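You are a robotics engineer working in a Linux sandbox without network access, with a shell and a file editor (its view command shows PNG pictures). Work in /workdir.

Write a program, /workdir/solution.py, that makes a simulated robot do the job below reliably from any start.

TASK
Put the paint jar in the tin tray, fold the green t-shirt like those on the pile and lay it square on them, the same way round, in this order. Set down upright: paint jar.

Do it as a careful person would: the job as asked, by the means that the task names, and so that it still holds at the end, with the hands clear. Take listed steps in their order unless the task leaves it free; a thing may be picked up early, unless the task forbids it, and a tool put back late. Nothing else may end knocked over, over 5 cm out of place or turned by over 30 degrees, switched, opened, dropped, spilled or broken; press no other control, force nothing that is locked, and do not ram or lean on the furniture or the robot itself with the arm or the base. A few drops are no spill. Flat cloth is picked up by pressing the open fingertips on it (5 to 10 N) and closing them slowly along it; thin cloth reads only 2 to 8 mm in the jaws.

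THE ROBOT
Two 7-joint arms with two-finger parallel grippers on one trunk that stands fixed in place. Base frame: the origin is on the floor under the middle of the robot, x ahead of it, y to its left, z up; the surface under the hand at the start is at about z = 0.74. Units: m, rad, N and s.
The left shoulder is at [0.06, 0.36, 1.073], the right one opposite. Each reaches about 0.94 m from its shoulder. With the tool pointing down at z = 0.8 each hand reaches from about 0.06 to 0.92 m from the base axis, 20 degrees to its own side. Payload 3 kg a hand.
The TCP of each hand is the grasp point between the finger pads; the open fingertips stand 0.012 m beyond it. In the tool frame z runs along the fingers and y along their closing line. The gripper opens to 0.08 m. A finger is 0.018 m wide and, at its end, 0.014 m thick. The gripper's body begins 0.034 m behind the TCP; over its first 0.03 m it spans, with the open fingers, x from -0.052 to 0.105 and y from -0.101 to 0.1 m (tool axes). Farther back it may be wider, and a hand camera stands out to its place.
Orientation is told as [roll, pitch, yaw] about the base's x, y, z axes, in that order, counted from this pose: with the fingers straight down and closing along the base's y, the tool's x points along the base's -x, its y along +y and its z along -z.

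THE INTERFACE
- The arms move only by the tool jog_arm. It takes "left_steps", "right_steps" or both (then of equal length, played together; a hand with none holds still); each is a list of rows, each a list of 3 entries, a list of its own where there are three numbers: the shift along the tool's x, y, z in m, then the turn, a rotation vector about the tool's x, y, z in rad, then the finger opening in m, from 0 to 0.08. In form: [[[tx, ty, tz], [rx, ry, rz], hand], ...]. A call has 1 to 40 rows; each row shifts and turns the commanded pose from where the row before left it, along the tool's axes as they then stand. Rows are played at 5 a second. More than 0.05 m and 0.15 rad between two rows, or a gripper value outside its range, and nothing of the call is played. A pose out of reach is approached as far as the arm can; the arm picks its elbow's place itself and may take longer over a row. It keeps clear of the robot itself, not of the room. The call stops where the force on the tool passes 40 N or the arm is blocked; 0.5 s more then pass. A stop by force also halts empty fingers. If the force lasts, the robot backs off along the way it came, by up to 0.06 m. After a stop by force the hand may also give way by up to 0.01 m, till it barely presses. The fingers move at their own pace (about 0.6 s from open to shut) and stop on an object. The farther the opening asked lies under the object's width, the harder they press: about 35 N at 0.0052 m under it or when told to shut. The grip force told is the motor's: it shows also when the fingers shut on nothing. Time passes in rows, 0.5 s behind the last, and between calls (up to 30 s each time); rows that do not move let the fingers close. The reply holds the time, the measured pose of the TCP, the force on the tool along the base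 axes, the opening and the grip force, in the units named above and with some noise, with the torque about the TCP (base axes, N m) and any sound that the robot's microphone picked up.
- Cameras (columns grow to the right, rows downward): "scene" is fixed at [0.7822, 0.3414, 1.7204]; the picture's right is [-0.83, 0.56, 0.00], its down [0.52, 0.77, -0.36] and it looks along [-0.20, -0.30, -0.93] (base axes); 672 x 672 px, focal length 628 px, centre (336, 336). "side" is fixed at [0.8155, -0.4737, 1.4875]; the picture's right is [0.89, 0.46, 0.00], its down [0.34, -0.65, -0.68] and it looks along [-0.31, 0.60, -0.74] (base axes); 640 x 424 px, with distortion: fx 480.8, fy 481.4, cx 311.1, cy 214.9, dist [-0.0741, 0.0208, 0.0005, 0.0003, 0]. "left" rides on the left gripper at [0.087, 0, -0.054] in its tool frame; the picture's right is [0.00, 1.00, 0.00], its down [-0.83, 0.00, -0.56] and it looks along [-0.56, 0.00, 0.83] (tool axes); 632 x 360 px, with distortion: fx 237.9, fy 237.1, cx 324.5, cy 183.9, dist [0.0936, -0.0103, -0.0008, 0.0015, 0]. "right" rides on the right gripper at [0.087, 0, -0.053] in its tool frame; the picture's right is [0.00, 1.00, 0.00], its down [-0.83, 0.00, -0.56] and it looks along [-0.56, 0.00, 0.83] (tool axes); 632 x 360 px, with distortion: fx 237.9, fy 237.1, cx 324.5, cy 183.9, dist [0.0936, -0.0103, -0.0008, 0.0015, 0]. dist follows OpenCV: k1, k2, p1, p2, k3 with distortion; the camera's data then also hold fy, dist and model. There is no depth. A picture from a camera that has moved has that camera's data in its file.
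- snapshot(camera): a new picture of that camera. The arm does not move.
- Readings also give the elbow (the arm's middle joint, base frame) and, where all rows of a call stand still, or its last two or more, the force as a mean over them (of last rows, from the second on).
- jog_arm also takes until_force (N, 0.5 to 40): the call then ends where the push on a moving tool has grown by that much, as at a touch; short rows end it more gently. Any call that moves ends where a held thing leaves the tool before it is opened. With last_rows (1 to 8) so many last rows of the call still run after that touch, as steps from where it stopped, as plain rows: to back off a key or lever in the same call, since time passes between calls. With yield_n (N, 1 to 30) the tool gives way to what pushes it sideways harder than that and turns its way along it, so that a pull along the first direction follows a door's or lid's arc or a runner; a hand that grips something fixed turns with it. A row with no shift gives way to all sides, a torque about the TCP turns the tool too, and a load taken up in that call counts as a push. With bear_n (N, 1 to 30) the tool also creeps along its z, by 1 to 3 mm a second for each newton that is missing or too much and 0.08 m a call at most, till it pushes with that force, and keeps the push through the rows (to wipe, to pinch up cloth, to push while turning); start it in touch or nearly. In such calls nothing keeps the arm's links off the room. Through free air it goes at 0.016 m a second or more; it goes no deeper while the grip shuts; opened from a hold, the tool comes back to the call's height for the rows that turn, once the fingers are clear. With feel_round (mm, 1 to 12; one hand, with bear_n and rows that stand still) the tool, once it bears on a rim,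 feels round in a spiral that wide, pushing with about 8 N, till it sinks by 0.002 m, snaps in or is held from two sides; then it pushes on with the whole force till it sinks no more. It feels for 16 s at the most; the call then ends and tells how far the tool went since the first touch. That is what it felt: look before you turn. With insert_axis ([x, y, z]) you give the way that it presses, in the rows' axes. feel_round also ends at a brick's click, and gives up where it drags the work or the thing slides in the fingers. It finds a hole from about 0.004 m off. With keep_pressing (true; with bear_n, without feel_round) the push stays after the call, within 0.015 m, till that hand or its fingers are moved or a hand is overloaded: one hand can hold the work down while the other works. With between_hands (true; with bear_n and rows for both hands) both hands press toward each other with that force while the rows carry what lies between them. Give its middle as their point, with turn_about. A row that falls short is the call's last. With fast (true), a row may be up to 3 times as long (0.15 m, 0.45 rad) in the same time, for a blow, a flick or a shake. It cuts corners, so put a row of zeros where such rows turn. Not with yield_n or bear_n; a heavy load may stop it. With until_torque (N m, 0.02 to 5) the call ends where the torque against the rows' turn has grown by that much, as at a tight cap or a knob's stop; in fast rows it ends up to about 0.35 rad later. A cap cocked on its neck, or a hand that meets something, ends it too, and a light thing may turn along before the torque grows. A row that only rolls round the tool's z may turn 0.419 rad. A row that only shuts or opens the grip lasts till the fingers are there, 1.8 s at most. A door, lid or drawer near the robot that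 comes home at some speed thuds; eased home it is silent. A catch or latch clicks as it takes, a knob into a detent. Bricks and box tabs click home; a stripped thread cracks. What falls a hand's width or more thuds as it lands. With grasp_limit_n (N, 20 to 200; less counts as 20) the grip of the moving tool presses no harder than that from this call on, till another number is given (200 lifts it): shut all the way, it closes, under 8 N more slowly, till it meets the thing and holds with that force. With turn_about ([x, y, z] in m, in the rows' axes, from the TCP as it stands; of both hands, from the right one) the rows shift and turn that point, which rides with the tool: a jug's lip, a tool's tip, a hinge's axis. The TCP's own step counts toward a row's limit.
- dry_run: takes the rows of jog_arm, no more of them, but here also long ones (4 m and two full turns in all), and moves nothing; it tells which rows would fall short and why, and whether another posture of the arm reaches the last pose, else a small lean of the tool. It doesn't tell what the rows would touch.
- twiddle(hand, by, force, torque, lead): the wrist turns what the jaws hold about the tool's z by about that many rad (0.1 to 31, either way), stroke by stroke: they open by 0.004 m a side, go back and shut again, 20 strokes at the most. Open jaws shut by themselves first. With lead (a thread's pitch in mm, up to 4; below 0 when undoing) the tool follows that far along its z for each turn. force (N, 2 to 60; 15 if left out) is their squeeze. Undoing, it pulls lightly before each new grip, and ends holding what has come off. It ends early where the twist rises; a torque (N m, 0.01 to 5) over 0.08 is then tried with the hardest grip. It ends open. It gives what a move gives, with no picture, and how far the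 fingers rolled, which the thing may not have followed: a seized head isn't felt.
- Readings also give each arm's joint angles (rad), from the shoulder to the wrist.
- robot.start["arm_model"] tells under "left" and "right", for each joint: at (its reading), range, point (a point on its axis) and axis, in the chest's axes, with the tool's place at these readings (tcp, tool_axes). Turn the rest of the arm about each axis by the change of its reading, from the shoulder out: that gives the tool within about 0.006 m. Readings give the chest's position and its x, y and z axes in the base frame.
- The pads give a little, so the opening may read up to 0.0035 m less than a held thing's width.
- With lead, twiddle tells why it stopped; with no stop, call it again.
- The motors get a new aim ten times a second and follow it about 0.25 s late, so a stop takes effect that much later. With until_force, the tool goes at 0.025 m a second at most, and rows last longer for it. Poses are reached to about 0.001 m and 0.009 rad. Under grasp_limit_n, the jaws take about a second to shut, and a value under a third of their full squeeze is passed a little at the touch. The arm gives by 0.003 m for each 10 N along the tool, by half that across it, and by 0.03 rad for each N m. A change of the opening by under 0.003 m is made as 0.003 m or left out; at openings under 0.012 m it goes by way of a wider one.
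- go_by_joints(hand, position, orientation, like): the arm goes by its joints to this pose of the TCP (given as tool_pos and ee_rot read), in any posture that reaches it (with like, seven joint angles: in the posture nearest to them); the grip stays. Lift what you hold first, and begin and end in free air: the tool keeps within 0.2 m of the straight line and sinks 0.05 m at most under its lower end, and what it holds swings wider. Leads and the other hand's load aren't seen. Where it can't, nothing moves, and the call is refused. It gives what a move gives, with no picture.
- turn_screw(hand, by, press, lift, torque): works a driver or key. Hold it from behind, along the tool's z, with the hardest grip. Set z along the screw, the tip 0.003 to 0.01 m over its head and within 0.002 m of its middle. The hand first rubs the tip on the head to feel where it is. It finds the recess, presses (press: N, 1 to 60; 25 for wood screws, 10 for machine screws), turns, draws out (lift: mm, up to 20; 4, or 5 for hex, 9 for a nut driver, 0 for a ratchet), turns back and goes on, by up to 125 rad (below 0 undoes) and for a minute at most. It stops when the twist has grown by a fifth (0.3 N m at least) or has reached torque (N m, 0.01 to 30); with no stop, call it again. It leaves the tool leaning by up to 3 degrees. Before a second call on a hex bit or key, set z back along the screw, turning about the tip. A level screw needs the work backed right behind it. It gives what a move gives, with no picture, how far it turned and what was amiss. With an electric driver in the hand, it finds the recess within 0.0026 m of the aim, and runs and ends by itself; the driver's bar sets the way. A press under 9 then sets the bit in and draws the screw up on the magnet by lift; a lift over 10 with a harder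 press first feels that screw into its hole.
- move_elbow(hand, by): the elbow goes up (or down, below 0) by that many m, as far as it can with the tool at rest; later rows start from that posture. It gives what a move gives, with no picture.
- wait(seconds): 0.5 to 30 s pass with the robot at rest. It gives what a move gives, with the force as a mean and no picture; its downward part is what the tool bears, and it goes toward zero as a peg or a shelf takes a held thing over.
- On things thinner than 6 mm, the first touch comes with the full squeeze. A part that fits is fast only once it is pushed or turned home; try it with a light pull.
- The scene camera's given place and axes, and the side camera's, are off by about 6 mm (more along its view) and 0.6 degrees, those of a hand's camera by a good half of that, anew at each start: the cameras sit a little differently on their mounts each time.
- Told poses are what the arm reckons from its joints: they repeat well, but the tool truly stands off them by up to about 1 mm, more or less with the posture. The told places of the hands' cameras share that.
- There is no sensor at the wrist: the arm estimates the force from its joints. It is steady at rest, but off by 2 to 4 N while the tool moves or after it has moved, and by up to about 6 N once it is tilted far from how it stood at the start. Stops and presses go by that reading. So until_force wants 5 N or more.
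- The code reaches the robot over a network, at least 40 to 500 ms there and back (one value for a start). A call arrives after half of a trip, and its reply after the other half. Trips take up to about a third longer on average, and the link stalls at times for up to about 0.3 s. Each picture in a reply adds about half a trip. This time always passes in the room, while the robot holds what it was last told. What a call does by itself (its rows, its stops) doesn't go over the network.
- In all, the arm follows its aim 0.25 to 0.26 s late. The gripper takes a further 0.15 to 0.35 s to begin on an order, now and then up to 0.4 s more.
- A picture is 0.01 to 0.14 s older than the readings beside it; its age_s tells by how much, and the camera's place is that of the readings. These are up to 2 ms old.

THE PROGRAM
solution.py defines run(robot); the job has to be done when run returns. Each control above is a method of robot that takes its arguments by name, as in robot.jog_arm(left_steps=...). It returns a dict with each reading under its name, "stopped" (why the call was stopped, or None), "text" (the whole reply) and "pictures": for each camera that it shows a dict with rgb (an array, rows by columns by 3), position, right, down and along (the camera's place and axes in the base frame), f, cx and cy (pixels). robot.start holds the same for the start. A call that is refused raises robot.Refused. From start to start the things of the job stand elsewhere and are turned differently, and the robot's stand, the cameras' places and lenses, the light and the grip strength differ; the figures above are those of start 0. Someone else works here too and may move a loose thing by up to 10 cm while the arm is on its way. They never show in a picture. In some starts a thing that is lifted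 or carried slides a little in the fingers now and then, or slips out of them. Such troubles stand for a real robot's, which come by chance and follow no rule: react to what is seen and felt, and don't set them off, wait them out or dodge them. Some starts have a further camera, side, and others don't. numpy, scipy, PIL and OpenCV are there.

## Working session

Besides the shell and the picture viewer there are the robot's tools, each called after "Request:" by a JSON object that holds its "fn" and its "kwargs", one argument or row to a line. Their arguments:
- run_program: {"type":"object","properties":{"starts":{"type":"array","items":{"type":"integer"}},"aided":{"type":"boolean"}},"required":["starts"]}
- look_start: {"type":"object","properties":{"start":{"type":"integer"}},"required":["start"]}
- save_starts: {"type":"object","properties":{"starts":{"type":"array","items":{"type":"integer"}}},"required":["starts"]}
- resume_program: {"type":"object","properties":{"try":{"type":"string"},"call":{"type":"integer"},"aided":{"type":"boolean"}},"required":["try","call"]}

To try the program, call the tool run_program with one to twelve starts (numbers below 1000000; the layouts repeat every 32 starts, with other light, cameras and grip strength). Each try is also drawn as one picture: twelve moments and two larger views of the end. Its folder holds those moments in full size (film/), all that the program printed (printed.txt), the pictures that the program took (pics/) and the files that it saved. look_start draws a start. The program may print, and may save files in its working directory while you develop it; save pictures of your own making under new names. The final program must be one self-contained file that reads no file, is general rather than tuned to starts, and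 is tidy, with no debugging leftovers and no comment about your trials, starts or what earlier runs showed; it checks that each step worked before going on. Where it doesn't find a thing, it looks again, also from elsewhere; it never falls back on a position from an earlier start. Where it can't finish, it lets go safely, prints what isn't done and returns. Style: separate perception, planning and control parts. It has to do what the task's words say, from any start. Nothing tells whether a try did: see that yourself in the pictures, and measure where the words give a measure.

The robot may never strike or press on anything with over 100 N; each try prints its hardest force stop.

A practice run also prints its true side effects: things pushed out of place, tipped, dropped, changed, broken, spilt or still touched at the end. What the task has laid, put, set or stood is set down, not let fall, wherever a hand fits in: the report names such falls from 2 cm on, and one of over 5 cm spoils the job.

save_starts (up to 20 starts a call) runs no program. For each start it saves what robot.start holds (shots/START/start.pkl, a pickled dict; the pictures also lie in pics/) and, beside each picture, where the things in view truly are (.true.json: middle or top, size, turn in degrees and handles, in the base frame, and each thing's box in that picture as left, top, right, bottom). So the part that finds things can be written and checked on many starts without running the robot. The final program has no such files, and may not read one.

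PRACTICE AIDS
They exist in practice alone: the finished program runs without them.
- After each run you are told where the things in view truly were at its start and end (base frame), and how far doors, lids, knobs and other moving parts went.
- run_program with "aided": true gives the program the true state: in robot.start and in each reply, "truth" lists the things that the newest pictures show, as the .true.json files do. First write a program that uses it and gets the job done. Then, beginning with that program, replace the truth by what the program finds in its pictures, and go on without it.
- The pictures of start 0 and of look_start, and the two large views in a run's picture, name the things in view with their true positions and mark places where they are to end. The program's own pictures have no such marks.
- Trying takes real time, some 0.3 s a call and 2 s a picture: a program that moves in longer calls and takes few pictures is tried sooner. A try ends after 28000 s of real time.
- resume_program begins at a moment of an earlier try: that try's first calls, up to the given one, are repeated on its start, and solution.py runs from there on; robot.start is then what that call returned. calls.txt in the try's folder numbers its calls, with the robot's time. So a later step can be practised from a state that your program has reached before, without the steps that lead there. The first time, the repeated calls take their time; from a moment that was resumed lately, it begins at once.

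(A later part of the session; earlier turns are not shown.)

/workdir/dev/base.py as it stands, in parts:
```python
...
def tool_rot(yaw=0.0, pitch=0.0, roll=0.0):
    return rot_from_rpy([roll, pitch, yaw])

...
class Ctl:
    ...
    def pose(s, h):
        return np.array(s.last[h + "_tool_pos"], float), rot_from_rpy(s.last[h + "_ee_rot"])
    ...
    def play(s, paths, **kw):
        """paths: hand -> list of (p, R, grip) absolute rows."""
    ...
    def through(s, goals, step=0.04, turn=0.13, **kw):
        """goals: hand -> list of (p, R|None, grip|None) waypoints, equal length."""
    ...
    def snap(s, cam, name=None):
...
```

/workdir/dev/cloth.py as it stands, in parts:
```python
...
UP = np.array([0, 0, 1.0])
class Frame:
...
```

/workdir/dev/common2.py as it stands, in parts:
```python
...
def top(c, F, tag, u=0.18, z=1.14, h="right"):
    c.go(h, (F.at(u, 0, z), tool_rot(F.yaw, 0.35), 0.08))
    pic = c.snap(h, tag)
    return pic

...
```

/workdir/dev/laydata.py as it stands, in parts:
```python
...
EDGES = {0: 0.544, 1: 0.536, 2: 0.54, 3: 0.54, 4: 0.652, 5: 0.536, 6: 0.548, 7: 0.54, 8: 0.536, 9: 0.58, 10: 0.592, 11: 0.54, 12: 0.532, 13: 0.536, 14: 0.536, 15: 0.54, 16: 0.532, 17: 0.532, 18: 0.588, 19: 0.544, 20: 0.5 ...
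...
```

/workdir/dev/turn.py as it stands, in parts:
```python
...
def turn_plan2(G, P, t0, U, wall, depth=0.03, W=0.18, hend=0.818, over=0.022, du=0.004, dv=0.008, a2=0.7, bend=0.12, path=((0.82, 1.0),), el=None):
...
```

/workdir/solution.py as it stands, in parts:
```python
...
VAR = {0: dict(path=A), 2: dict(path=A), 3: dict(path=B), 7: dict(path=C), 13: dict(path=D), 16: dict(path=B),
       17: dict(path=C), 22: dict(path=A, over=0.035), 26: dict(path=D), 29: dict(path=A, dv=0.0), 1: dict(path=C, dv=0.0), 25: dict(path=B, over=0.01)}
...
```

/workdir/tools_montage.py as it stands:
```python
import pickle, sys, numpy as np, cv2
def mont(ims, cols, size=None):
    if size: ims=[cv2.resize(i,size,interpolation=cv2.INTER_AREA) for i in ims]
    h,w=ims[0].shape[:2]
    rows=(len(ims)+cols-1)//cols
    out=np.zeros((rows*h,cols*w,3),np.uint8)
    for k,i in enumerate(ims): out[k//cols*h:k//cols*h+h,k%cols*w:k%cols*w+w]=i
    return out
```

Request:
{"fn": "run_program", "kwargs": {
  "starts": [0,1,2,3,7,13,16,17,22,25,26,29],
  "aided": true
}}

```text
start 0: the program ran to its end; ended at 106 s after 57 calls; force stops 1, the hardest at 48 N; side effects: pressed on wallx- with the arm or base; picture: runs/026_start0/film.png
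truly, at the start (base frame, m): paint jar middle [0.762, 0.219, 0.764], turned -107.0 degrees; tin tray top [0.775, 0.363, 0.744], turned -75.0 degrees; green t-shirt middle [0.687, -0.167, 0.742], its own corners (two of the hem, then the upper outer ends) [[0.455, -0.332, 0.742], [0.456, 0.001, 0.742], [0.803, 0.085, 0.743], [0.801, -0.42, 0.743]], the middle of its top edge [0.89, -0.168, 0.742], 100% lying open; folded green t-shirt middle [0.506, 0.278, 0.771], turned -92.0 degrees; folded green t-shirt middle [0.504, 0.267, 0.75], turned -94.0 degrees; tin tray middle [0.775, 0.363, 0.75], turned -75.0 degrees
truly, at the end (base frame, m): paint jar middle [0.775, 0.362, 0.768], turned -107.0 degrees; tin tray top [0.775, 0.363, 0.744], turned -75.0 degrees; green t-shirt middle [0.501, 0.391, 0.769], its own corners (two of the hem, then the upper outer ends) [[0.587, 0.298, 0.783], [0.619, 0.397, 0.762], [0.547, 0.434, 0.751], [0.457, 0.241, 0.783]], the middle of its top edge [0.599, 0.388, 0.76], 28% lying open; folded green t-shirt middle [0.506, 0.278, 0.771], turned -92.0 degrees; folded green t-shirt middle [0.504, 0.267, 0.75], turned -94.0 degrees; tin tray middle [0.775, 0.363, 0.75], turned -75.0 degrees
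drawn 0.060 room 0.112 went 0.058 0.0 -0.006
strip 0.163 0.180 packet w 0.169 0.179 len 0.213
STOP 88.8 stopped in row 1 (left hand): the arm was blocked (forearm on something outside); the comm [[0.5646, 0.3762, 0.9769], [0.4153, 0.384, 0.9761]]
STOP 92.6 stopped in row 3 (left hand): the arm was blocked (forearm on something outside); the comm [[0.5627, 0.3102, 1.0362], [0.4102, 0.2786, 1.0044]]
('a1 0.00', array([0.36, 0.42]), [0.0074, 0.0059])
STOP 94.3 stopped in row 2 (left hand): the arm was blocked (forearm on something outside); the comm [[0.5534, 0.307, 1.0359]]
SHORT left 95.8 [ 0.003 -0.018 -0.078] [-1.9 -0.3  2.1  2.3  0.4  0.7 -0.2]
SHORT left 100.3 [-0.102 -0.012 -0.103] [-1.7 -0.2  1.9  2.4  0.3  0.7 -0.1]
STOP 105.4 stopped in row 4 (right hand): the force on the tool passed its limit at 48 N (the reading [[0.5105, 0.2706, 0.9979]]

start 1: the program ran to its end; ended at 100 s after 51 calls; force stops 0; side effects: none; picture: runs/026_start1/film.png
truly, at the start (base frame, m): paint jar middle [0.612, 0.181, 0.764], turned -23.0 degrees; tin tray top [0.837, 0.258, 0.744], turned -104.0 degrees; green t-shirt middle [0.628, -0.182, 0.742], its own corners (two of the hem, then the upper outer ends) [[0.427, -0.384, 0.742], [0.372, -0.056, 0.742], [0.7, 0.086, 0.743], [0.783, -0.412, 0.743]], the middle of its top edge [0.828, -0.149, 0.742], 100% lying open; folded green t-shirt middle [0.538, 0.379, 0.771], turned -89.0 degrees; folded green t-shirt middle [0.537, 0.37, 0.75], turned -92.0 degrees; tin tray middle [0.837, 0.258, 0.75], turned -104.0 degrees
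truly, at the end (base frame, m): paint jar middle [0.838, 0.258, 0.768], turned -24.0 degrees; tin tray top [0.837, 0.258, 0.744], turned -104.0 degrees; green t-shirt middle [0.523, 0.37, 0.795], its own corners (two of the hem, then the upper outer ends) [[0.619, 0.37, 0.783], [0.591, 0.308, 0.786], [0.559, 0.393, 0.794], [0.546, 0.277, 0.783]], the middle of its top edge [0.634, 0.398, 0.786], 25% lying open; folded green t-shirt middle [0.538, 0.379, 0.771], turned -89.0 degrees; folded green t-shirt middle [0.537, 0.37, 0.75], turned -92.0 degrees; tin tray middle [0.837, 0.258, 0.75], turned -104.0 degrees
strip 0.170 0.187 packet w 0.177 0.186 len 0.234
SHORT left 71.7 [-0.036  0.644  0.006] [ 0.6  1.2  0.3  0.5 -0.2  1.6  0.9]
SHORT right 71.7 [-0.04   0.664 -0.012] [-0.  -0.3  0.5  2.8  0.5  0.2 -0.1]
('a1 0.85', array([0.15, 0.3 ]), [0.0044, 0.0044])

start 2: the program ran to its end; ended at 109 s after 51 calls; force stops 0; side effects: none; picture: runs/026_start2/film.png
truly, at the start (base frame, m): paint jar middle [0.718, 0.163, 0.764], turned 61.0 degrees; tin tray top [0.758, 0.363, 0.744], turned -104.0 degrees; green t-shirt middle [0.644, -0.183, 0.742], its own corners (two of the hem, then the upper outer ends) [[0.411, -0.347, 0.742], [0.414, -0.014, 0.742], [0.762, 0.068, 0.743], [0.756, -0.437, 0.743]], the middle of its top edge [0.847, -0.185, 0.742], 100% lying open; folded green t-shirt middle [0.522, 0.376, 0.771], turned -82.0 degrees; folded green t-shirt middle [0.524, 0.373, 0.75], turned -84.0 degrees; tin tray middle [0.758, 0.363, 0.75], turned -104.0 degrees
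truly, at the end (base frame, m): paint jar middle [0.757, 0.363, 0.768], turned 61.0 degrees; tin tray top [0.758, 0.363, 0.744], turned -104.0 degrees; green t-shirt middle [0.504, 0.381, 0.796], its own corners (two of the hem, then the upper outer ends) [[0.61, 0.438, 0.783], [0.61, 0.326, 0.789], [0.522, 0.385, 0.791], [0.531, 0.319, 0.783]], the middle of its top edge [0.611, 0.41, 0.791], 25% lying open; folded green t-shirt middle [0.522, 0.376, 0.771], turned -82.0 degrees; folded green t-shirt middle [0.524, 0.373, 0.75], turned -84.0 degrees; tin tray middle [0.758, 0.363, 0.75], turned -104.0 degrees
strip 0.175 0.169 packet w 0.171 0.173 len 0.213
('a1 0.85', array([0.39, 0.37]), [0.0087, 0.0057])

start 3: the program crashed; ended at 102 s after 46 calls; force stops 0; side effects: none; picture: runs/026_start3/film.png
truly, at the start (base frame, m): paint jar middle [0.785, 0.201, 0.764], turned 78.0 degrees; tin tray top [0.752, 0.381, 0.744], turned -112.0 degrees; green t-shirt middle [0.645, -0.192, 0.742], its own corners (two of the hem, then the upper outer ends) [[0.434, -0.384, 0.742], [0.396, -0.054, 0.742], [0.73, 0.071, 0.743], [0.788, -0.43, 0.743]], the middle of its top edge [0.846, -0.169, 0.742], 100% lying open; folded green t-shirt middle [0.518, 0.344, 0.771], turned -99.0 degrees; folded green t-shirt middle [0.514, 0.331, 0.75], turned -102.0 degrees; tin tray middle [0.752, 0.381, 0.75], turned -112.0 degrees
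truly, at the end (base frame, m): paint jar middle [0.752, 0.381, 0.768], turned 76.0 degrees; tin tray top [0.752, 0.381, 0.744], turned -112.0 degrees; green t-shirt middle [0.51, 0.359, 0.796], its own corners (two of the hem, then the upper outer ends) [[0.625, 0.367, 0.783], [0.587, 0.265, 0.788], [0.549, 0.416, 0.8], [0.511, 0.269, 0.783]], the middle of its top edge [0.625, 0.368, 0.793], 24% lying open; folded green t-shirt middle [0.518, 0.344, 0.771], turned -99.0 degrees; folded green t-shirt middle [0.514, 0.331, 0.75], turned -102.0 degrees; tin tray middle [0.752, 0.381, 0.75], turned -112.0 degrees
SHORT right 35.3 [0.002 0.001 0.005] [0.1 0.9 0.1 1.5 0.1 0.7 0.1]
strip 0.175 0.183 packet w 0.176 0.185 len 0.225
STOP 95.9 stopped in row 6 (left hand): the arm was blocked (forearm on something outside); the comm [[0.5557, 0.226, 0.9446], [0.4479, 0.1404, 0.8634]]
('a1 0.20', array([0.37, 0.3 ]), [0.0072, 0.0047])
STOP 97.8 stopped in row 2 (left hand): the arm was blocked (forearm on something outside); the comm [[0.549, 0.2321, 0.9521]]
STOP 100.1 stopped in row 2 (left hand): the arm was blocked (forearm on something outside); the comm [[0.5502, 0.2368, 0.941]]
Traceback (most recent call last):
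  File "solution.py", line 756, in run
    smooth2(c, P, [((0.06, -0.06), (0, -1), 0.04, 1, 0.025), ((-0.06, -0.06), (0, -1), 0.04, 1, 0.025)])
    ~~~~~~~^^^^^^^^^^^^^^^^^^^^^^^^^^^^^^^^^^^^^^^^^^^^^^^^^^^^^^^^^^^^^^^^^^^^^^^^^^^^^^^^^^^^^^^^^^^^^
  File "solution.py", line 730, in smooth2
    c.play({h: [(p + d * stroke / 2 * hold * t, R, w0 + stroke) for t in (0.1, 0.6, 1.0, 1.0)]}, bear_n=force)
    ~~~~~~^^^^^^^^^^^^^^^^^^^^^^^^^^^^^^^^^^^^^^^^^^^^^^^^^^^^^^^^^^^^^^^^^^^^^^^^^^^^^^^^^^^^^^^^^^^^^^^^^^^^
  File "solution.py", line 57, in play
    s.last = s.r.jog_arm(**{h + "_steps": v[i:i + 40] for h, v in rows.items()}, **kw)
             ~~~~~~~~~~~^^^^^^^^^^^^^^^^^^^^^^^^^^^^^^^^^^^^^^^^^^^^^^^^^^^^^^^^^^^^^^
Refused: row 1 steps farther than a row can; nothing moved

start 7: the program ran to its end; ended at 131 s after 57 calls; force stops 0; side effects: none; picture: runs/026_start7/film.png
truly, at the start (base frame, m): paint jar middle [0.613, 0.112, 0.764], turned 14.0 degrees; tin tray top [0.773, 0.364, 0.744], turned -80.0 degrees; green t-shirt middle [0.693, -0.156, 0.742], its own corners (two of the hem, then the upper outer ends) [[0.466, -0.328, 0.742], [0.458, 0.005, 0.742], [0.802, 0.099, 0.743], [0.814, -0.405, 0.743]], the middle of its top edge [0.896, -0.151, 0.742], 100% lying open; folded green t-shirt middle [0.51, 0.316, 0.771], turned -83.0 degrees; folded green t-shirt middle [0.512, 0.312, 0.75], turned -86.0 degrees; tin tray middle [0.773, 0.364, 0.75], turned -80.0 degrees
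truly, at the end (base frame, m): paint jar middle [0.772, 0.365, 0.768], turned 14.0 degrees; tin tray top [0.773, 0.364, 0.744], turned -80.0 degrees; green t-shirt middle [0.504, 0.321, 0.795], its own corners (two of the hem, then the upper outer ends) [[0.601, 0.366, 0.783], [0.59, 0.247, 0.787], [0.522, 0.328, 0.793], [0.54, 0.265, 0.783]], the middle of its top edge [0.614, 0.339, 0.784], 26% lying open; folded green t-shirt middle [0.51, 0.316, 0.771], turned -83.0 degrees; folded green t-shirt middle [0.512, 0.312, 0.75], turned -86.0 degrees; tin tray middle [0.773, 0.364, 0.75], turned -80.0 degrees
drawn 0.065 room 0.096 went 0.062 0.0 0.016
strip 0.170 0.186 packet w 0.179 0.185 len 0.230
('a1 0.05', array([0.37, 0.28]), [0.0105, 0.0047])

start 13: the program crashed; ended at 87 s after 44 calls; force stops 0; side effects: none; picture: runs/026_start13/film.png
truly, at the start (base frame, m): paint jar middle [0.626, 0.203, 0.764], turned -127.0 degrees; tin tray top [0.683, 0.376, 0.744], turned -113.0 degrees; green t-shirt middle [0.494, -0.108, 0.742], its own corners (two of the hem, then the upper outer ends) [[0.27, -0.284, 0.742], [0.256, 0.049, 0.742], [0.598, 0.149, 0.743], [0.619, -0.355, 0.743]], the middle of its top edge [0.697, -0.099, 0.742], 100% lying open; folded green t-shirt middle [0.427, 0.287, 0.771], turned -96.0 degrees; tin tray middle [0.683, 0.376, 0.75], turned -113.0 degrees; folded green t-shirt middle [0.424, 0.273, 0.75], turned -99.0 degrees
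truly, at the end (base frame, m): paint jar middle [0.684, 0.375, 0.768], turned -127.0 degrees; tin tray top [0.683, 0.376, 0.744], turned -113.0 degrees; green t-shirt middle [0.413, 0.298, 0.796], its own corners (two of the hem, then the upper outer ends) [[0.516, 0.313, 0.783], [0.497, 0.219, 0.788], [0.458, 0.304, 0.794], [0.416, 0.213, 0.783]], the middle of its top edge [0.526, 0.328, 0.786], 25% lying open; folded green t-shirt middle [0.427, 0.287, 0.771], turned -96.0 degrees; folded green t-shirt middle [0.424, 0.273, 0.75], turned -99.0 degrees; tin tray middle [0.683, 0.376, 0.75], turned -113.0 degrees
strip 0.181 0.187 packet w 0.185 0.186 len 0.231
STOP 82.1 stopped in row 5 (left hand): the arm was blocked (upper arm on something outside); the co [[0.48, 0.1592, 0.9339], [0.3602, 0.1145, 0.8643]]
('a1 0.00', array([0.38, 0.3 ]), [0.0062, 0.0043])
STOP 83.4 stopped in row 2 (left hand): the arm was blocked (forearm on something outside); the comm [[0.474, 0.1583, 0.9408]]
STOP 84.8 stopped in row 2 (left hand): the arm was blocked (forearm on something outside); the comm [[0.4749, 0.1568, 0.9381]]
STOP 86.7 stopped in row 6 (left hand): the arm was blocked (hand on the other arm); the commanded p [[0.4753, 0.1583, 0.9348]]
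Traceback (most recent call last):
  File "solution.py", line 756, in run
    smooth2(c, P, [((0.06, -0.06), (0, -1), 0.04, 1, 0.025), ((-0.06, -0.06), (0, -1), 0.04, 1, 0.025)])
    ~~~~~~~^^^^^^^^^^^^^^^^^^^^^^^^^^^^^^^^^^^^^^^^^^^^^^^^^^^^^^^^^^^^^^^^^^^^^^^^^^^^^^^^^^^^^^^^^^^^^
  File "solution.py", line 730, in smooth2
    c.play({h: [(p + d * stroke / 2 * hold * t, R, w0 + stroke) for t in (0.1, 0.6, 1.0, 1.0)]}, bear_n=force)
    ~~~~~~^^^^^^^^^^^^^^^^^^^^^^^^^^^^^^^^^^^^^^^^^^^^^^^^^^^^^^^^^^^^^^^^^^^^^^^^^^^^^^^^^^^^^^^^^^^^^^^^^^^^
  File "solution.py", line 57, in play
    s.last = s.r.jog_arm(**{h + "_steps": v[i:i + 40] for h, v in rows.items()}, **kw)
             ~~~~~~~~~~~^^^^^^^^^^^^^^^^^^^^^^^^^^^^^^^^^^^^^^^^^^^^^^^^^^^^^^^^^^^^^^
Refused: row 1 steps farther than a row can; nothing moved

start 16: the program ran to its end; ended at 116 s after 51 calls; force stops 0; side effects: none; picture: runs/026_start16/film.png
truly, at the start (base frame, m): paint jar middle [0.647, 0.151, 0.764], turned 70.0 degrees; tin tray top [0.721, 0.323, 0.744], turned -54.0 degrees; green t-shirt middle [0.64, -0.186, 0.742], its own corners (two of the hem, then the upper outer ends) [[0.406, -0.349, 0.742], [0.412, -0.016, 0.742], [0.759, 0.064, 0.743], [0.75, -0.44, 0.743]], the middle of its top edge [0.843, -0.19, 0.742], 100% lying open; folded green t-shirt middle [0.472, 0.367, 0.771], turned -88.0 degrees; folded green t-shirt middle [0.472, 0.359, 0.75], turned -90.0 degrees; tin tray middle [0.721, 0.323, 0.75], turned -54.0 degrees
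truly, at the end (base frame, m): paint jar middle [0.721, 0.324, 0.768], turned 71.0 degrees; tin tray top [0.721, 0.323, 0.744], turned -54.0 degrees; green t-shirt middle [0.453, 0.379, 0.795], its own corners (two of the hem, then the upper outer ends) [[0.567, 0.422, 0.783], [0.554, 0.324, 0.786], [0.464, 0.427, 0.795], [0.461, 0.31, 0.783]], the middle of its top edge [0.561, 0.405, 0.79], 25% lying open; folded green t-shirt middle [0.472, 0.367, 0.771], turned -88.0 degrees; folded green t-shirt middle [0.472, 0.359, 0.75], turned -90.0 degrees; tin tray middle [0.721, 0.323, 0.75], turned -54.0 degrees
SHORT right 24.9 [ 0.    -0.     0.005] [ 0.3  0.9 -0.1  1.4 -0.1  0.8  0.4]
strip 0.171 0.184 packet w 0.176 0.183 len 0.223
('a1 0.80', array([0.36, 0.33]), [0.0061, 0.007])

start 17: the program ran to its end; ended at 104 s after 51 calls; force stops 0; side effects: none; picture: runs/026_start17/film.png
truly, at the start (base frame, m): paint jar middle [0.619, 0.181, 0.764], turned 31.0 degrees; tin tray top [0.654, 0.335, 0.744], turned -89.0 degrees; green t-shirt middle [0.51, -0.17, 0.742], its own corners (two of the hem, then the upper outer ends) [[0.3, -0.363, 0.742], [0.26, -0.033, 0.742], [0.594, 0.094, 0.743], [0.654, -0.407, 0.743]], the middle of its top edge [0.711, -0.146, 0.742], 100% lying open; folded green t-shirt middle [0.418, 0.343, 0.771], turned -77.0 degrees; folded green t-shirt middle [0.42, 0.341, 0.75], turned -79.0 degrees; tin tray middle [0.654, 0.335, 0.75], turned -89.0 degrees
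truly, at the end (base frame, m): paint jar middle [0.654, 0.334, 0.768], turned 31.0 degrees; tin tray top [0.654, 0.335, 0.744], turned -89.0 degrees; green t-shirt middle [0.409, 0.347, 0.795], its own corners (two of the hem, then the upper outer ends) [[0.495, 0.39, 0.786], [0.495, 0.304, 0.788], [0.427, 0.354, 0.8], [0.449, 0.287, 0.783]], the middle of its top edge [0.518, 0.39, 0.783], 26% lying open; folded green t-shirt middle [0.418, 0.343, 0.771], turned -77.0 degrees; folded green t-shirt middle [0.42, 0.341, 0.75], turned -79.0 degrees; tin tray middle [0.654, 0.335, 0.75], turned -89.0 degrees
strip 0.173 0.181 packet w 0.181 0.182 len 0.235
('a1 0.75', array([0.36, 0.33]), [0.0049, 0.0054])

start 22: the program crashed; ended at 97 s after 44 calls; force stops 0; side effects: none; picture: runs/026_start22/film.png
truly, at the start (base frame, m): paint jar middle [0.78, 0.175, 0.764], turned -163.0 degrees; tin tray top [0.663, 0.377, 0.744], turned -60.0 degrees; green t-shirt middle [0.55, -0.16, 0.742], its own corners (two of the hem, then the upper outer ends) [[0.294, -0.286, 0.742], [0.349, 0.043, 0.742], [0.705, 0.07, 0.743], [0.621, -0.428, 0.743]], the middle of its top edge [0.75, -0.194, 0.742], 100% lying open; folded green t-shirt middle [0.418, 0.286, 0.771], turned -95.0 degrees; folded green t-shirt middle [0.416, 0.273, 0.75], turned -97.0 degrees; tin tray middle [0.663, 0.377, 0.75], turned -60.0 degrees
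truly, at the end (base frame, m): paint jar middle [0.66, 0.377, 0.768], turned -163.0 degrees; tin tray top [0.663, 0.377, 0.744], turned -60.0 degrees; green t-shirt middle [0.414, 0.293, 0.797], its own corners (two of the hem, then the upper outer ends) [[0.531, 0.323, 0.783], [0.501, 0.203, 0.789], [0.44, 0.328, 0.802], [0.41, 0.244, 0.782]], the middle of its top edge [0.521, 0.304, 0.786], 26% lying open; folded green t-shirt middle [0.418, 0.286, 0.771], turned -95.0 degrees; folded green t-shirt middle [0.416, 0.273, 0.75], turned -97.0 degrees; tin tray middle [0.663, 0.377, 0.75], turned -60.0 degrees
strip 0.179 0.186 packet w 0.182 0.186 len 0.221
STOP 91.0 stopped in row 2 (left hand): the arm was blocked; the commanded pose is now the measured  [[0.4715, 0.1309, 0.8604], [0.3079, 0.1796, 0.8621]]
('a1 0.00', array([0.34, 0.38]), [0.0084, 0.0056])
STOP 92.8 stopped in row 2 (left hand): the arm was blocked (upper arm on something outside); the co [[0.4655, 0.1234, 0.8704]]
STOP 95.1 stopped in row 2 (left hand): the arm was blocked (upper arm on something outside); the co [[0.4639, 0.1148, 0.8678]]
Traceback (most recent call last):
  File "solution.py", line 756, in run
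    smooth2(c, P, [((0.06, -0.06), (0, -1), 0.04, 1, 0.025), ((-0.06, -0.06), (0, -1), 0.04, 1, 0.025)])
    ~~~~~~~^^^^^^^^^^^^^^^^^^^^^^^^^^^^^^^^^^^^^^^^^^^^^^^^^^^^^^^^^^^^^^^^^^^^^^^^^^^^^^^^^^^^^^^^^^^^^
  File "solution.py", line 730, in smooth2
    c.play({h: [(p + d * stroke / 2 * hold * t, R, w0 + stroke) for t in (0.1, 0.6, 1.0, 1.0)]}, bear_n=force)
    ~~~~~~^^^^^^^^^^^^^^^^^^^^^^^^^^^^^^^^^^^^^^^^^^^^^^^^^^^^^^^^^^^^^^^^^^^^^^^^^^^^^^^^^^^^^^^^^^^^^^^^^^^^
  File "solution.py", line 57, in play
    s.last = s.r.jog_arm(**{h + "_steps": v[i:i + 40] for h, v in rows.items()}, **kw)
             ~~~~~~~~~~~^^^^^^^^^^^^^^^^^^^^^^^^^^^^^^^^^^^^^^^^^^^^^^^^^^^^^^^^^^^^^^
Refused: row 1 steps farther than a row can; nothing moved

start 25: the program crashed; ended at 102 s after 44 calls; force stops 0; side effects: pressed on wallx- with the arm or base; picture: runs/026_start25/film.png
truly, at the start (base frame, m): paint jar middle [0.701, 0.183, 0.764], turned 18.0 degrees; tin tray top [0.723, 0.324, 0.744], turned -75.0 degrees; green t-shirt middle [0.511, -0.137, 0.742], its own corners (two of the hem, then the upper outer ends) [[0.273, -0.295, 0.742], [0.286, 0.038, 0.742], [0.636, 0.11, 0.743], [0.616, -0.394, 0.743]], the middle of its top edge [0.714, -0.145, 0.742], 100% lying open; folded green t-shirt middle [0.431, 0.298, 0.771], turned -86.0 degrees; folded green t-shirt middle [0.433, 0.292, 0.75], turned -88.0 degrees; tin tray middle [0.723, 0.324, 0.75], turned -75.0 degrees
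truly, at the end (base frame, m): paint jar middle [0.722, 0.325, 0.768], turned 18.0 degrees; tin tray top [0.723, 0.324, 0.744], turned -75.0 degrees; green t-shirt middle [0.425, 0.297, 0.799], its own corners (two of the hem, then the upper outer ends) [[0.53, 0.338, 0.783], [0.49, 0.241, 0.798], [0.455, 0.286, 0.805], [0.46, 0.216, 0.783]], the middle of its top edge [0.532, 0.332, 0.789], 23% lying open; folded green t-shirt middle [0.431, 0.298, 0.771], turned -86.0 degrees; folded green t-shirt middle [0.433, 0.292, 0.75], turned -88.0 degrees; tin tray middle [0.723, 0.324, 0.75], turned -75.0 degrees
strip 0.169 0.183 packet w 0.176 0.182 len 0.227
STOP 95.1 stopped in row 7 (left hand): the arm was blocked (forearm on something outside); the comm [[0.4779, 0.2152, 0.9722], [0.44, 0.0569, 0.8695]]
('a1 0.00', array([0.38, 0.33]), [0.0065, 0.0058])
STOP 97.6 stopped in row 2 (left hand): the arm was blocked (forearm on something outside); the comm [[0.4646, 0.2119, 0.9819]]
STOP 100.0 stopped in row 2 (left hand): the arm was blocked (forearm on something outside); the comm [[0.4686, 0.2193, 0.9619]]
Traceback (most recent call last):
  File "solution.py", line 756, in run
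    smooth2(c, P, [((0.06, -0.06), (0, -1), 0.04, 1, 0.025), ((-0.06, -0.06), (0, -1), 0.04, 1, 0.025)])
    ~~~~~~~^^^^^^^^^^^^^^^^^^^^^^^^^^^^^^^^^^^^^^^^^^^^^^^^^^^^^^^^^^^^^^^^^^^^^^^^^^^^^^^^^^^^^^^^^^^^^
  File "solution.py", line 730, in smooth2
    c.play({h: [(p + d * stroke / 2 * hold * t, R, w0 + stroke) for t in (0.1, 0.6, 1.0, 1.0)]}, bear_n=force)
    ~~~~~~^^^^^^^^^^^^^^^^^^^^^^^^^^^^^^^^^^^^^^^^^^^^^^^^^^^^^^^^^^^^^^^^^^^^^^^^^^^^^^^^^^^^^^^^^^^^^^^^^^^^
  File "solution.py", line 57, in play
    s.last = s.r.jog_arm(**{h + "_steps": v[i:i + 40] for h, v in rows.items()}, **kw)
             ~~~~~~~~~~~^^^^^^^^^^^^^^^^^^^^^^^^^^^^^^^^^^^^^^^^^^^^^^^^^^^^^^^^^^^^^^
Refused: row 1 steps farther than a row can; nothing moved

start 26: the program ran to its end; ended at 102 s after 51 calls; force stops 0; side effects: none; picture: runs/026_start26/film.png
truly, at the start (base frame, m): paint jar middle [0.741, 0.125, 0.764], turned 115.0 degrees; tin tray top [0.786, 0.355, 0.744], turned -85.0 degrees; green t-shirt middle [0.622, -0.169, 0.742], its own corners (two of the hem, then the upper outer ends) [[0.374, -0.31, 0.742], [0.409, 0.021, 0.742], [0.763, 0.07, 0.743], [0.71, -0.432, 0.743]], the middle of its top edge [0.824, -0.19, 0.742], 100% lying open; folded green t-shirt middle [0.482, 0.374, 0.771], turned -99.0 degrees; folded green t-shirt middle [0.479, 0.36, 0.75], turned -101.0 degrees; tin tray middle [0.786, 0.355, 0.75], turned -85.0 degrees
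truly, at the end (base frame, m): paint jar middle [0.787, 0.355, 0.768], turned 116.0 degrees; tin tray top [0.786, 0.355, 0.744], turned -85.0 degrees; green t-shirt middle [0.469, 0.397, 0.793], its own corners (two of the hem, then the upper outer ends) [[0.577, 0.399, 0.783], [0.556, 0.311, 0.788], [0.497, 0.443, 0.795], [0.475, 0.315, 0.783]], the middle of its top edge [0.582, 0.408, 0.792], 25% lying open; folded green t-shirt middle [0.482, 0.374, 0.771], turned -99.0 degrees; folded green t-shirt middle [0.479, 0.36, 0.75], turned -101.0 degrees
SHORT right 21.8 [ 0.002 -0.001  0.005] [ 0.4  0.9 -0.1  1.5 -0.1  0.8  0.5]
strip 0.180 0.187 packet w 0.180 0.187 len 0.224
('a1 0.60', array([0.37, 0.34]), [0.0067, 0.0052])

start 29: the program ran to its end; ended at 133 s after 57 calls; force stops 0; side effects: none; picture: runs/026_start29/film.png
truly, at the start (base frame, m): paint jar middle [0.724, 0.197, 0.764], turned -137.0 degrees; tin tray top [0.811, 0.34, 0.744], turned -79.0 degrees; green t-shirt middle [0.668, -0.168, 0.742], its own corners (two of the hem, then the upper outer ends) [[0.435, -0.333, 0.742], [0.438, 0.0, 0.742], [0.785, 0.083, 0.743], [0.781, -0.422, 0.743]], the middle of its top edge [0.871, -0.17, 0.742], 100% lying open; folded green t-shirt middle [0.568, 0.385, 0.771], turned -78.0 degrees; folded green t-shirt middle [0.57, 0.383, 0.75], turned -81.0 degrees; tin tray middle [0.811, 0.34, 0.75], turned -79.0 degrees
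truly, at the end (base frame, m): paint jar middle [0.81, 0.339, 0.768], turned -137.0 degrees; tin tray top [0.811, 0.34, 0.744], turned -79.0 degrees; green t-shirt middle [0.559, 0.396, 0.795], its own corners (two of the hem, then the upper outer ends) [[0.666, 0.45, 0.783], [0.657, 0.342, 0.786], [0.57, 0.454, 0.795], [0.605, 0.335, 0.783]], the middle of its top edge [0.664, 0.426, 0.791], 26% lying open; folded green t-shirt middle [0.568, 0.385, 0.771], turned -78.0 degrees; folded green t-shirt middle [0.57, 0.383, 0.75], turned -81.0 degrees; tin tray middle [0.811, 0.34, 0.75], turned -79.0 degrees
drawn 0.035 room 0.033 went 0.034 0.0 0.001
strip 0.172 0.185 packet w 0.180 0.183 len 0.226
('a1 1.00', array([0.34, 0.32]), [0.0056, 0.0034])
```

```bash
cd /workdir; python3 vh.py 026 packet,pile,pile2
```

```text
(no output)
```

View /workdir/tmp/a.png

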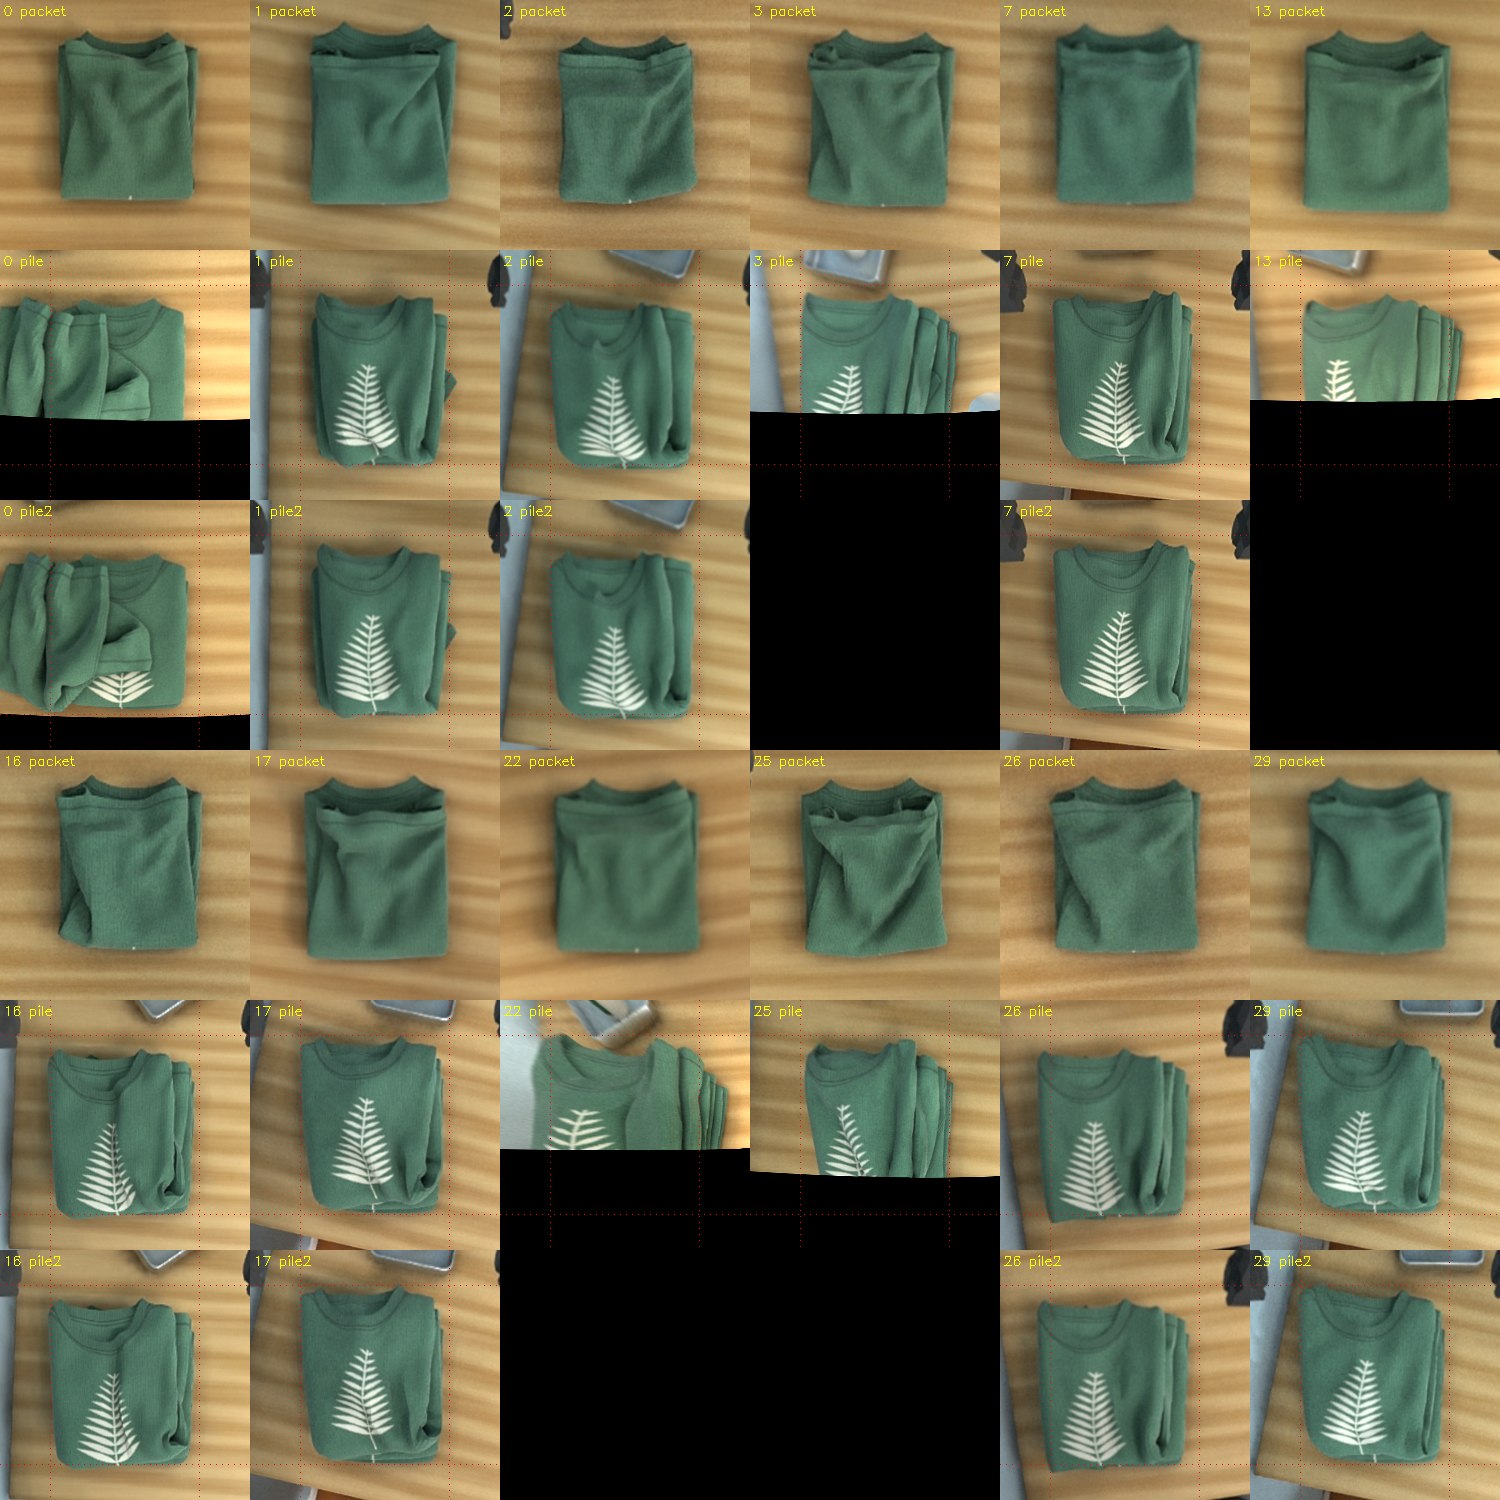

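```bash
cd /workdir; sed -n '30,52p' runs/026_start16/calls.txt | tr '\n' ';'; python3 - <<'EOF'
import cv2, numpy as np
from tools_montage import mont
ims=[]
for s in (1,2,7,16,17,26,29,25):
    im=cv2.imread(f'runs/026_start{s}/peel.png'); im=cv2.resize(im,(474,270)); cv2.putText(im,str(s),(3,15),0,0.5,(0,255,255),1); ims.append(im)
cv2.imwrite('tmp/a.png',mont(ims,4))
EOF
```

```text
30 71.7 s jog_arm;31 74.1 s jog_arm;32 75.8 s jog_arm;33 77.7 s jog_arm;34 78.1 s snapshot;35 85.5 s jog_arm;36 89.6 s jog_arm;37 90.0 s snapshot;38 93.4 s jog_arm;39 96.3 s jog_arm;40 97.8 s jog_arm;41 98.3 s snapshot;42 100.8 s jog_arm;43 102.9 s jog_arm;44 104.7 s jog_arm;45 106.0 s jog_arm;46 107.9 s jog_arm;47 110.0 s jog_arm;48 111.7 s jog_arm;49 113.1 s jog_arm;50 115.0 s jog_arm;51 115.4 s snapshot;
```

View /workdir/tmp/a.png

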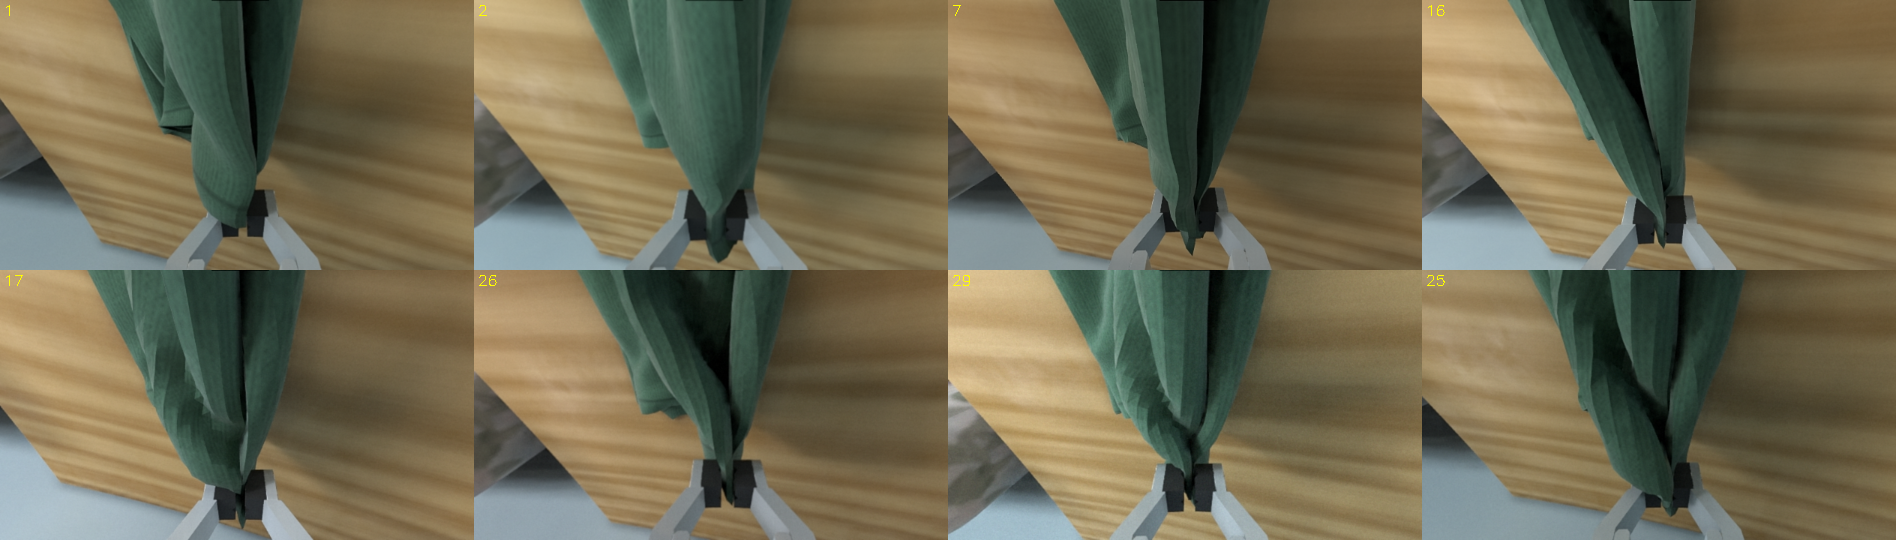

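```bash
cd /workdir; cat > dev/e23.py <<'EOF'

A = ((0.82, 1.0),); B = ((0.18, 0.16), (0.73, 1.0)); C = ((0.5, 0.5),); D = ((0.3, 0.25), (0.88, 1.0))
def run(robot):
    c = Ctl(robot); H = ("left", "right"); v = dict(VAR)
    fr = pickle.load(open(SRC + "/frame.pkl", "rb")); pickle.dump(fr, open("frame.pkl", "wb")); P = Frame(*fr[2:4])
    o, yaw, length, _ = pickle.load(open(SRC + "/peel_frame.pkl", "rb")); G = Frame(o, yaw)
    U = {"left": length - 0.045, "right": 0.024}; wide = v.pop("wide", 0.04); bz, bv = v.pop("back", (0.4, 0.7)); hold = v.pop("hold", 0)
    goals, rows, info = turn_plan2(G, P, {h: G.o for h in H}, U, EDGES[int(SRC.split("start")[1]) % 32], depth=0.032, W=0.18, el=-0.3, **v)
    c.grip = {h: 0.0 for h in H}
    c.through({h: rows[h] for h in H}, step=0.048, turn=0.145)
    c.snap("left", "c1"); c.snap("right", "d1")
    c.play({h: [(*c.pose(h), wide)] * 3 for h in H})
    c.snap("left", "c2"); c.snap("right", "d2")
    out = {}
    for h in H:
        p1, Rb = c.pose(h); back = -Rb[:, 2] * bz - P.v * bv
        out[h] = [(p1 + back * t, Rb, wide) for t in (0.005, 0.012, 0.025, 0.04, 0.06, 0.09)]
    c.play(out)
    c.through({"left": [(c.pose("left")[0] + UP * 0.06,), (None,)], "right": [(c.pose("right")[0] + [0.02, -0.08, 0.0],), ([0.56, -0.1, 0.88], tool_rot(0))]})
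    top(c, P, "pile", u=-0.04, z=1.05, h="left")
EOF
cat > mk.sh <<'EOF'
#!/bin/bash
# mk.sh experiment SRC "dict(...)"
cat dev/base.py dev/cloth.py dev/ids.py dev/laydata.py dev/common2.py dev/turn.py dev/$1.py > solution.py
echo "SRC = '/workdir/runs/$2'; VAR = $3" >> solution.py
EOF
chmod +x mk.sh; ./mk.sh e23 026_start16 "dict(path=A, dv=-0.008)"
```

```text
(no output)
```

Request:
{"fn": "resume_program", "kwargs": {
  "try": "026_start16",
  "call": 35
}}

```text
start 16: the program ran to its end; ended at 103 s after 10 calls; force stops 0; side effects: none; picture: runs/027_start16/film.png
truly, at the start (base frame, m): paint jar middle [0.647, 0.151, 0.764], turned 70.0 degrees; tin tray top [0.721, 0.323, 0.744], turned -54.0 degrees; green t-shirt middle [0.64, -0.186, 0.742], its own corners (two of the hem, then the upper outer ends) [[0.406, -0.349, 0.742], [0.412, -0.016, 0.742], [0.759, 0.064, 0.743], [0.75, -0.44, 0.743]], the middle of its top edge [0.843, -0.19, 0.742], 100% lying open; folded green t-shirt middle [0.472, 0.367, 0.771], turned -88.0 degrees; folded green t-shirt middle [0.472, 0.359, 0.75], turned -90.0 degrees; tin tray middle [0.721, 0.323, 0.75], turned -54.0 degrees
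truly, at the end (base frame, m): paint jar middle [0.721, 0.324, 0.768], turned 71.0 degrees; tin tray top [0.721, 0.323, 0.744], turned -54.0 degrees; green t-shirt middle [0.453, 0.367, 0.796], its own corners (two of the hem, then the upper outer ends) [[0.565, 0.423, 0.783], [0.553, 0.306, 0.786], [0.466, 0.413, 0.796], [0.461, 0.31, 0.783]], the middle of its top edge [0.561, 0.388, 0.789], 26% lying open; folded green t-shirt middle [0.472, 0.367, 0.771], turned -88.0 degrees; folded green t-shirt middle [0.472, 0.359, 0.75], turned -90.0 degrees; tin tray middle [0.721, 0.323, 0.75], turned -54.0 degrees
```

```bash
cd /workdir; ./mk.sh e23 026_start16 "dict(path=C, dv=-0.02, hend=0.83, wide=0.06)"
```

```text
(no output)
```

Request:
{"fn": "resume_program", "kwargs": {
  "try": "026_start16",
  "call": 35
}}

```text
start 16: the program ran to its end; ended at 103 s after 10 calls; force stops 0; side effects: none; picture: runs/028_start16/film.png
truly, at the start (base frame, m): paint jar middle [0.647, 0.151, 0.764], turned 70.0 degrees; tin tray top [0.721, 0.323, 0.744], turned -54.0 degrees; green t-shirt middle [0.64, -0.186, 0.742], its own corners (two of the hem, then the upper outer ends) [[0.406, -0.349, 0.742], [0.412, -0.016, 0.742], [0.759, 0.064, 0.743], [0.75, -0.44, 0.743]], the middle of its top edge [0.843, -0.19, 0.742], 100% lying open; folded green t-shirt middle [0.472, 0.367, 0.771], turned -88.0 degrees; folded green t-shirt middle [0.472, 0.359, 0.75], turned -90.0 degrees; tin tray middle [0.721, 0.323, 0.75], turned -54.0 degrees
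truly, at the end (base frame, m): paint jar middle [0.721, 0.324, 0.768], turned 71.0 degrees; tin tray top [0.721, 0.323, 0.744], turned -54.0 degrees; green t-shirt middle [0.454, 0.357, 0.796], its own corners (two of the hem, then the upper outer ends) [[0.566, 0.423, 0.783], [0.557, 0.296, 0.786], [0.468, 0.4, 0.797], [0.461, 0.31, 0.783]], the middle of its top edge [0.563, 0.372, 0.79], 27% lying open; folded green t-shirt middle [0.472, 0.367, 0.771], turned -88.0 degrees; folded green t-shirt middle [0.472, 0.359, 0.75], turned -90.0 degrees; tin tray middle [0.721, 0.323, 0.75], turned -54.0 degrees
```

```bash
cd /workdir; ls -d runs/02[7-9]*
```

```text
runs/027_start16
runs/028_start16
```

```bash
cd /workdir; python3 - <<'EOF'
import cv2, numpy as np
from tools_montage import mont
ims=[]
for r in ('027','028'):
  for n in ('c1','c2','d1','d2','pile'):
    im=cv2.imread(f'runs/{r}_start16/{n}.png')[::-1,::-1]; im=im[:,116:516].copy() if n!='pile' else im[:,116:516].copy(); im=np.clip(im*1.4,0,255).astype(np.uint8); cv2.putText(im,r+n,(3,15),0,0.5,(0,255,255),1); ims.append(im)
cv2.imwrite('tmp/a.png',mont(ims,5))
EOF
```

```text
(no output)
```

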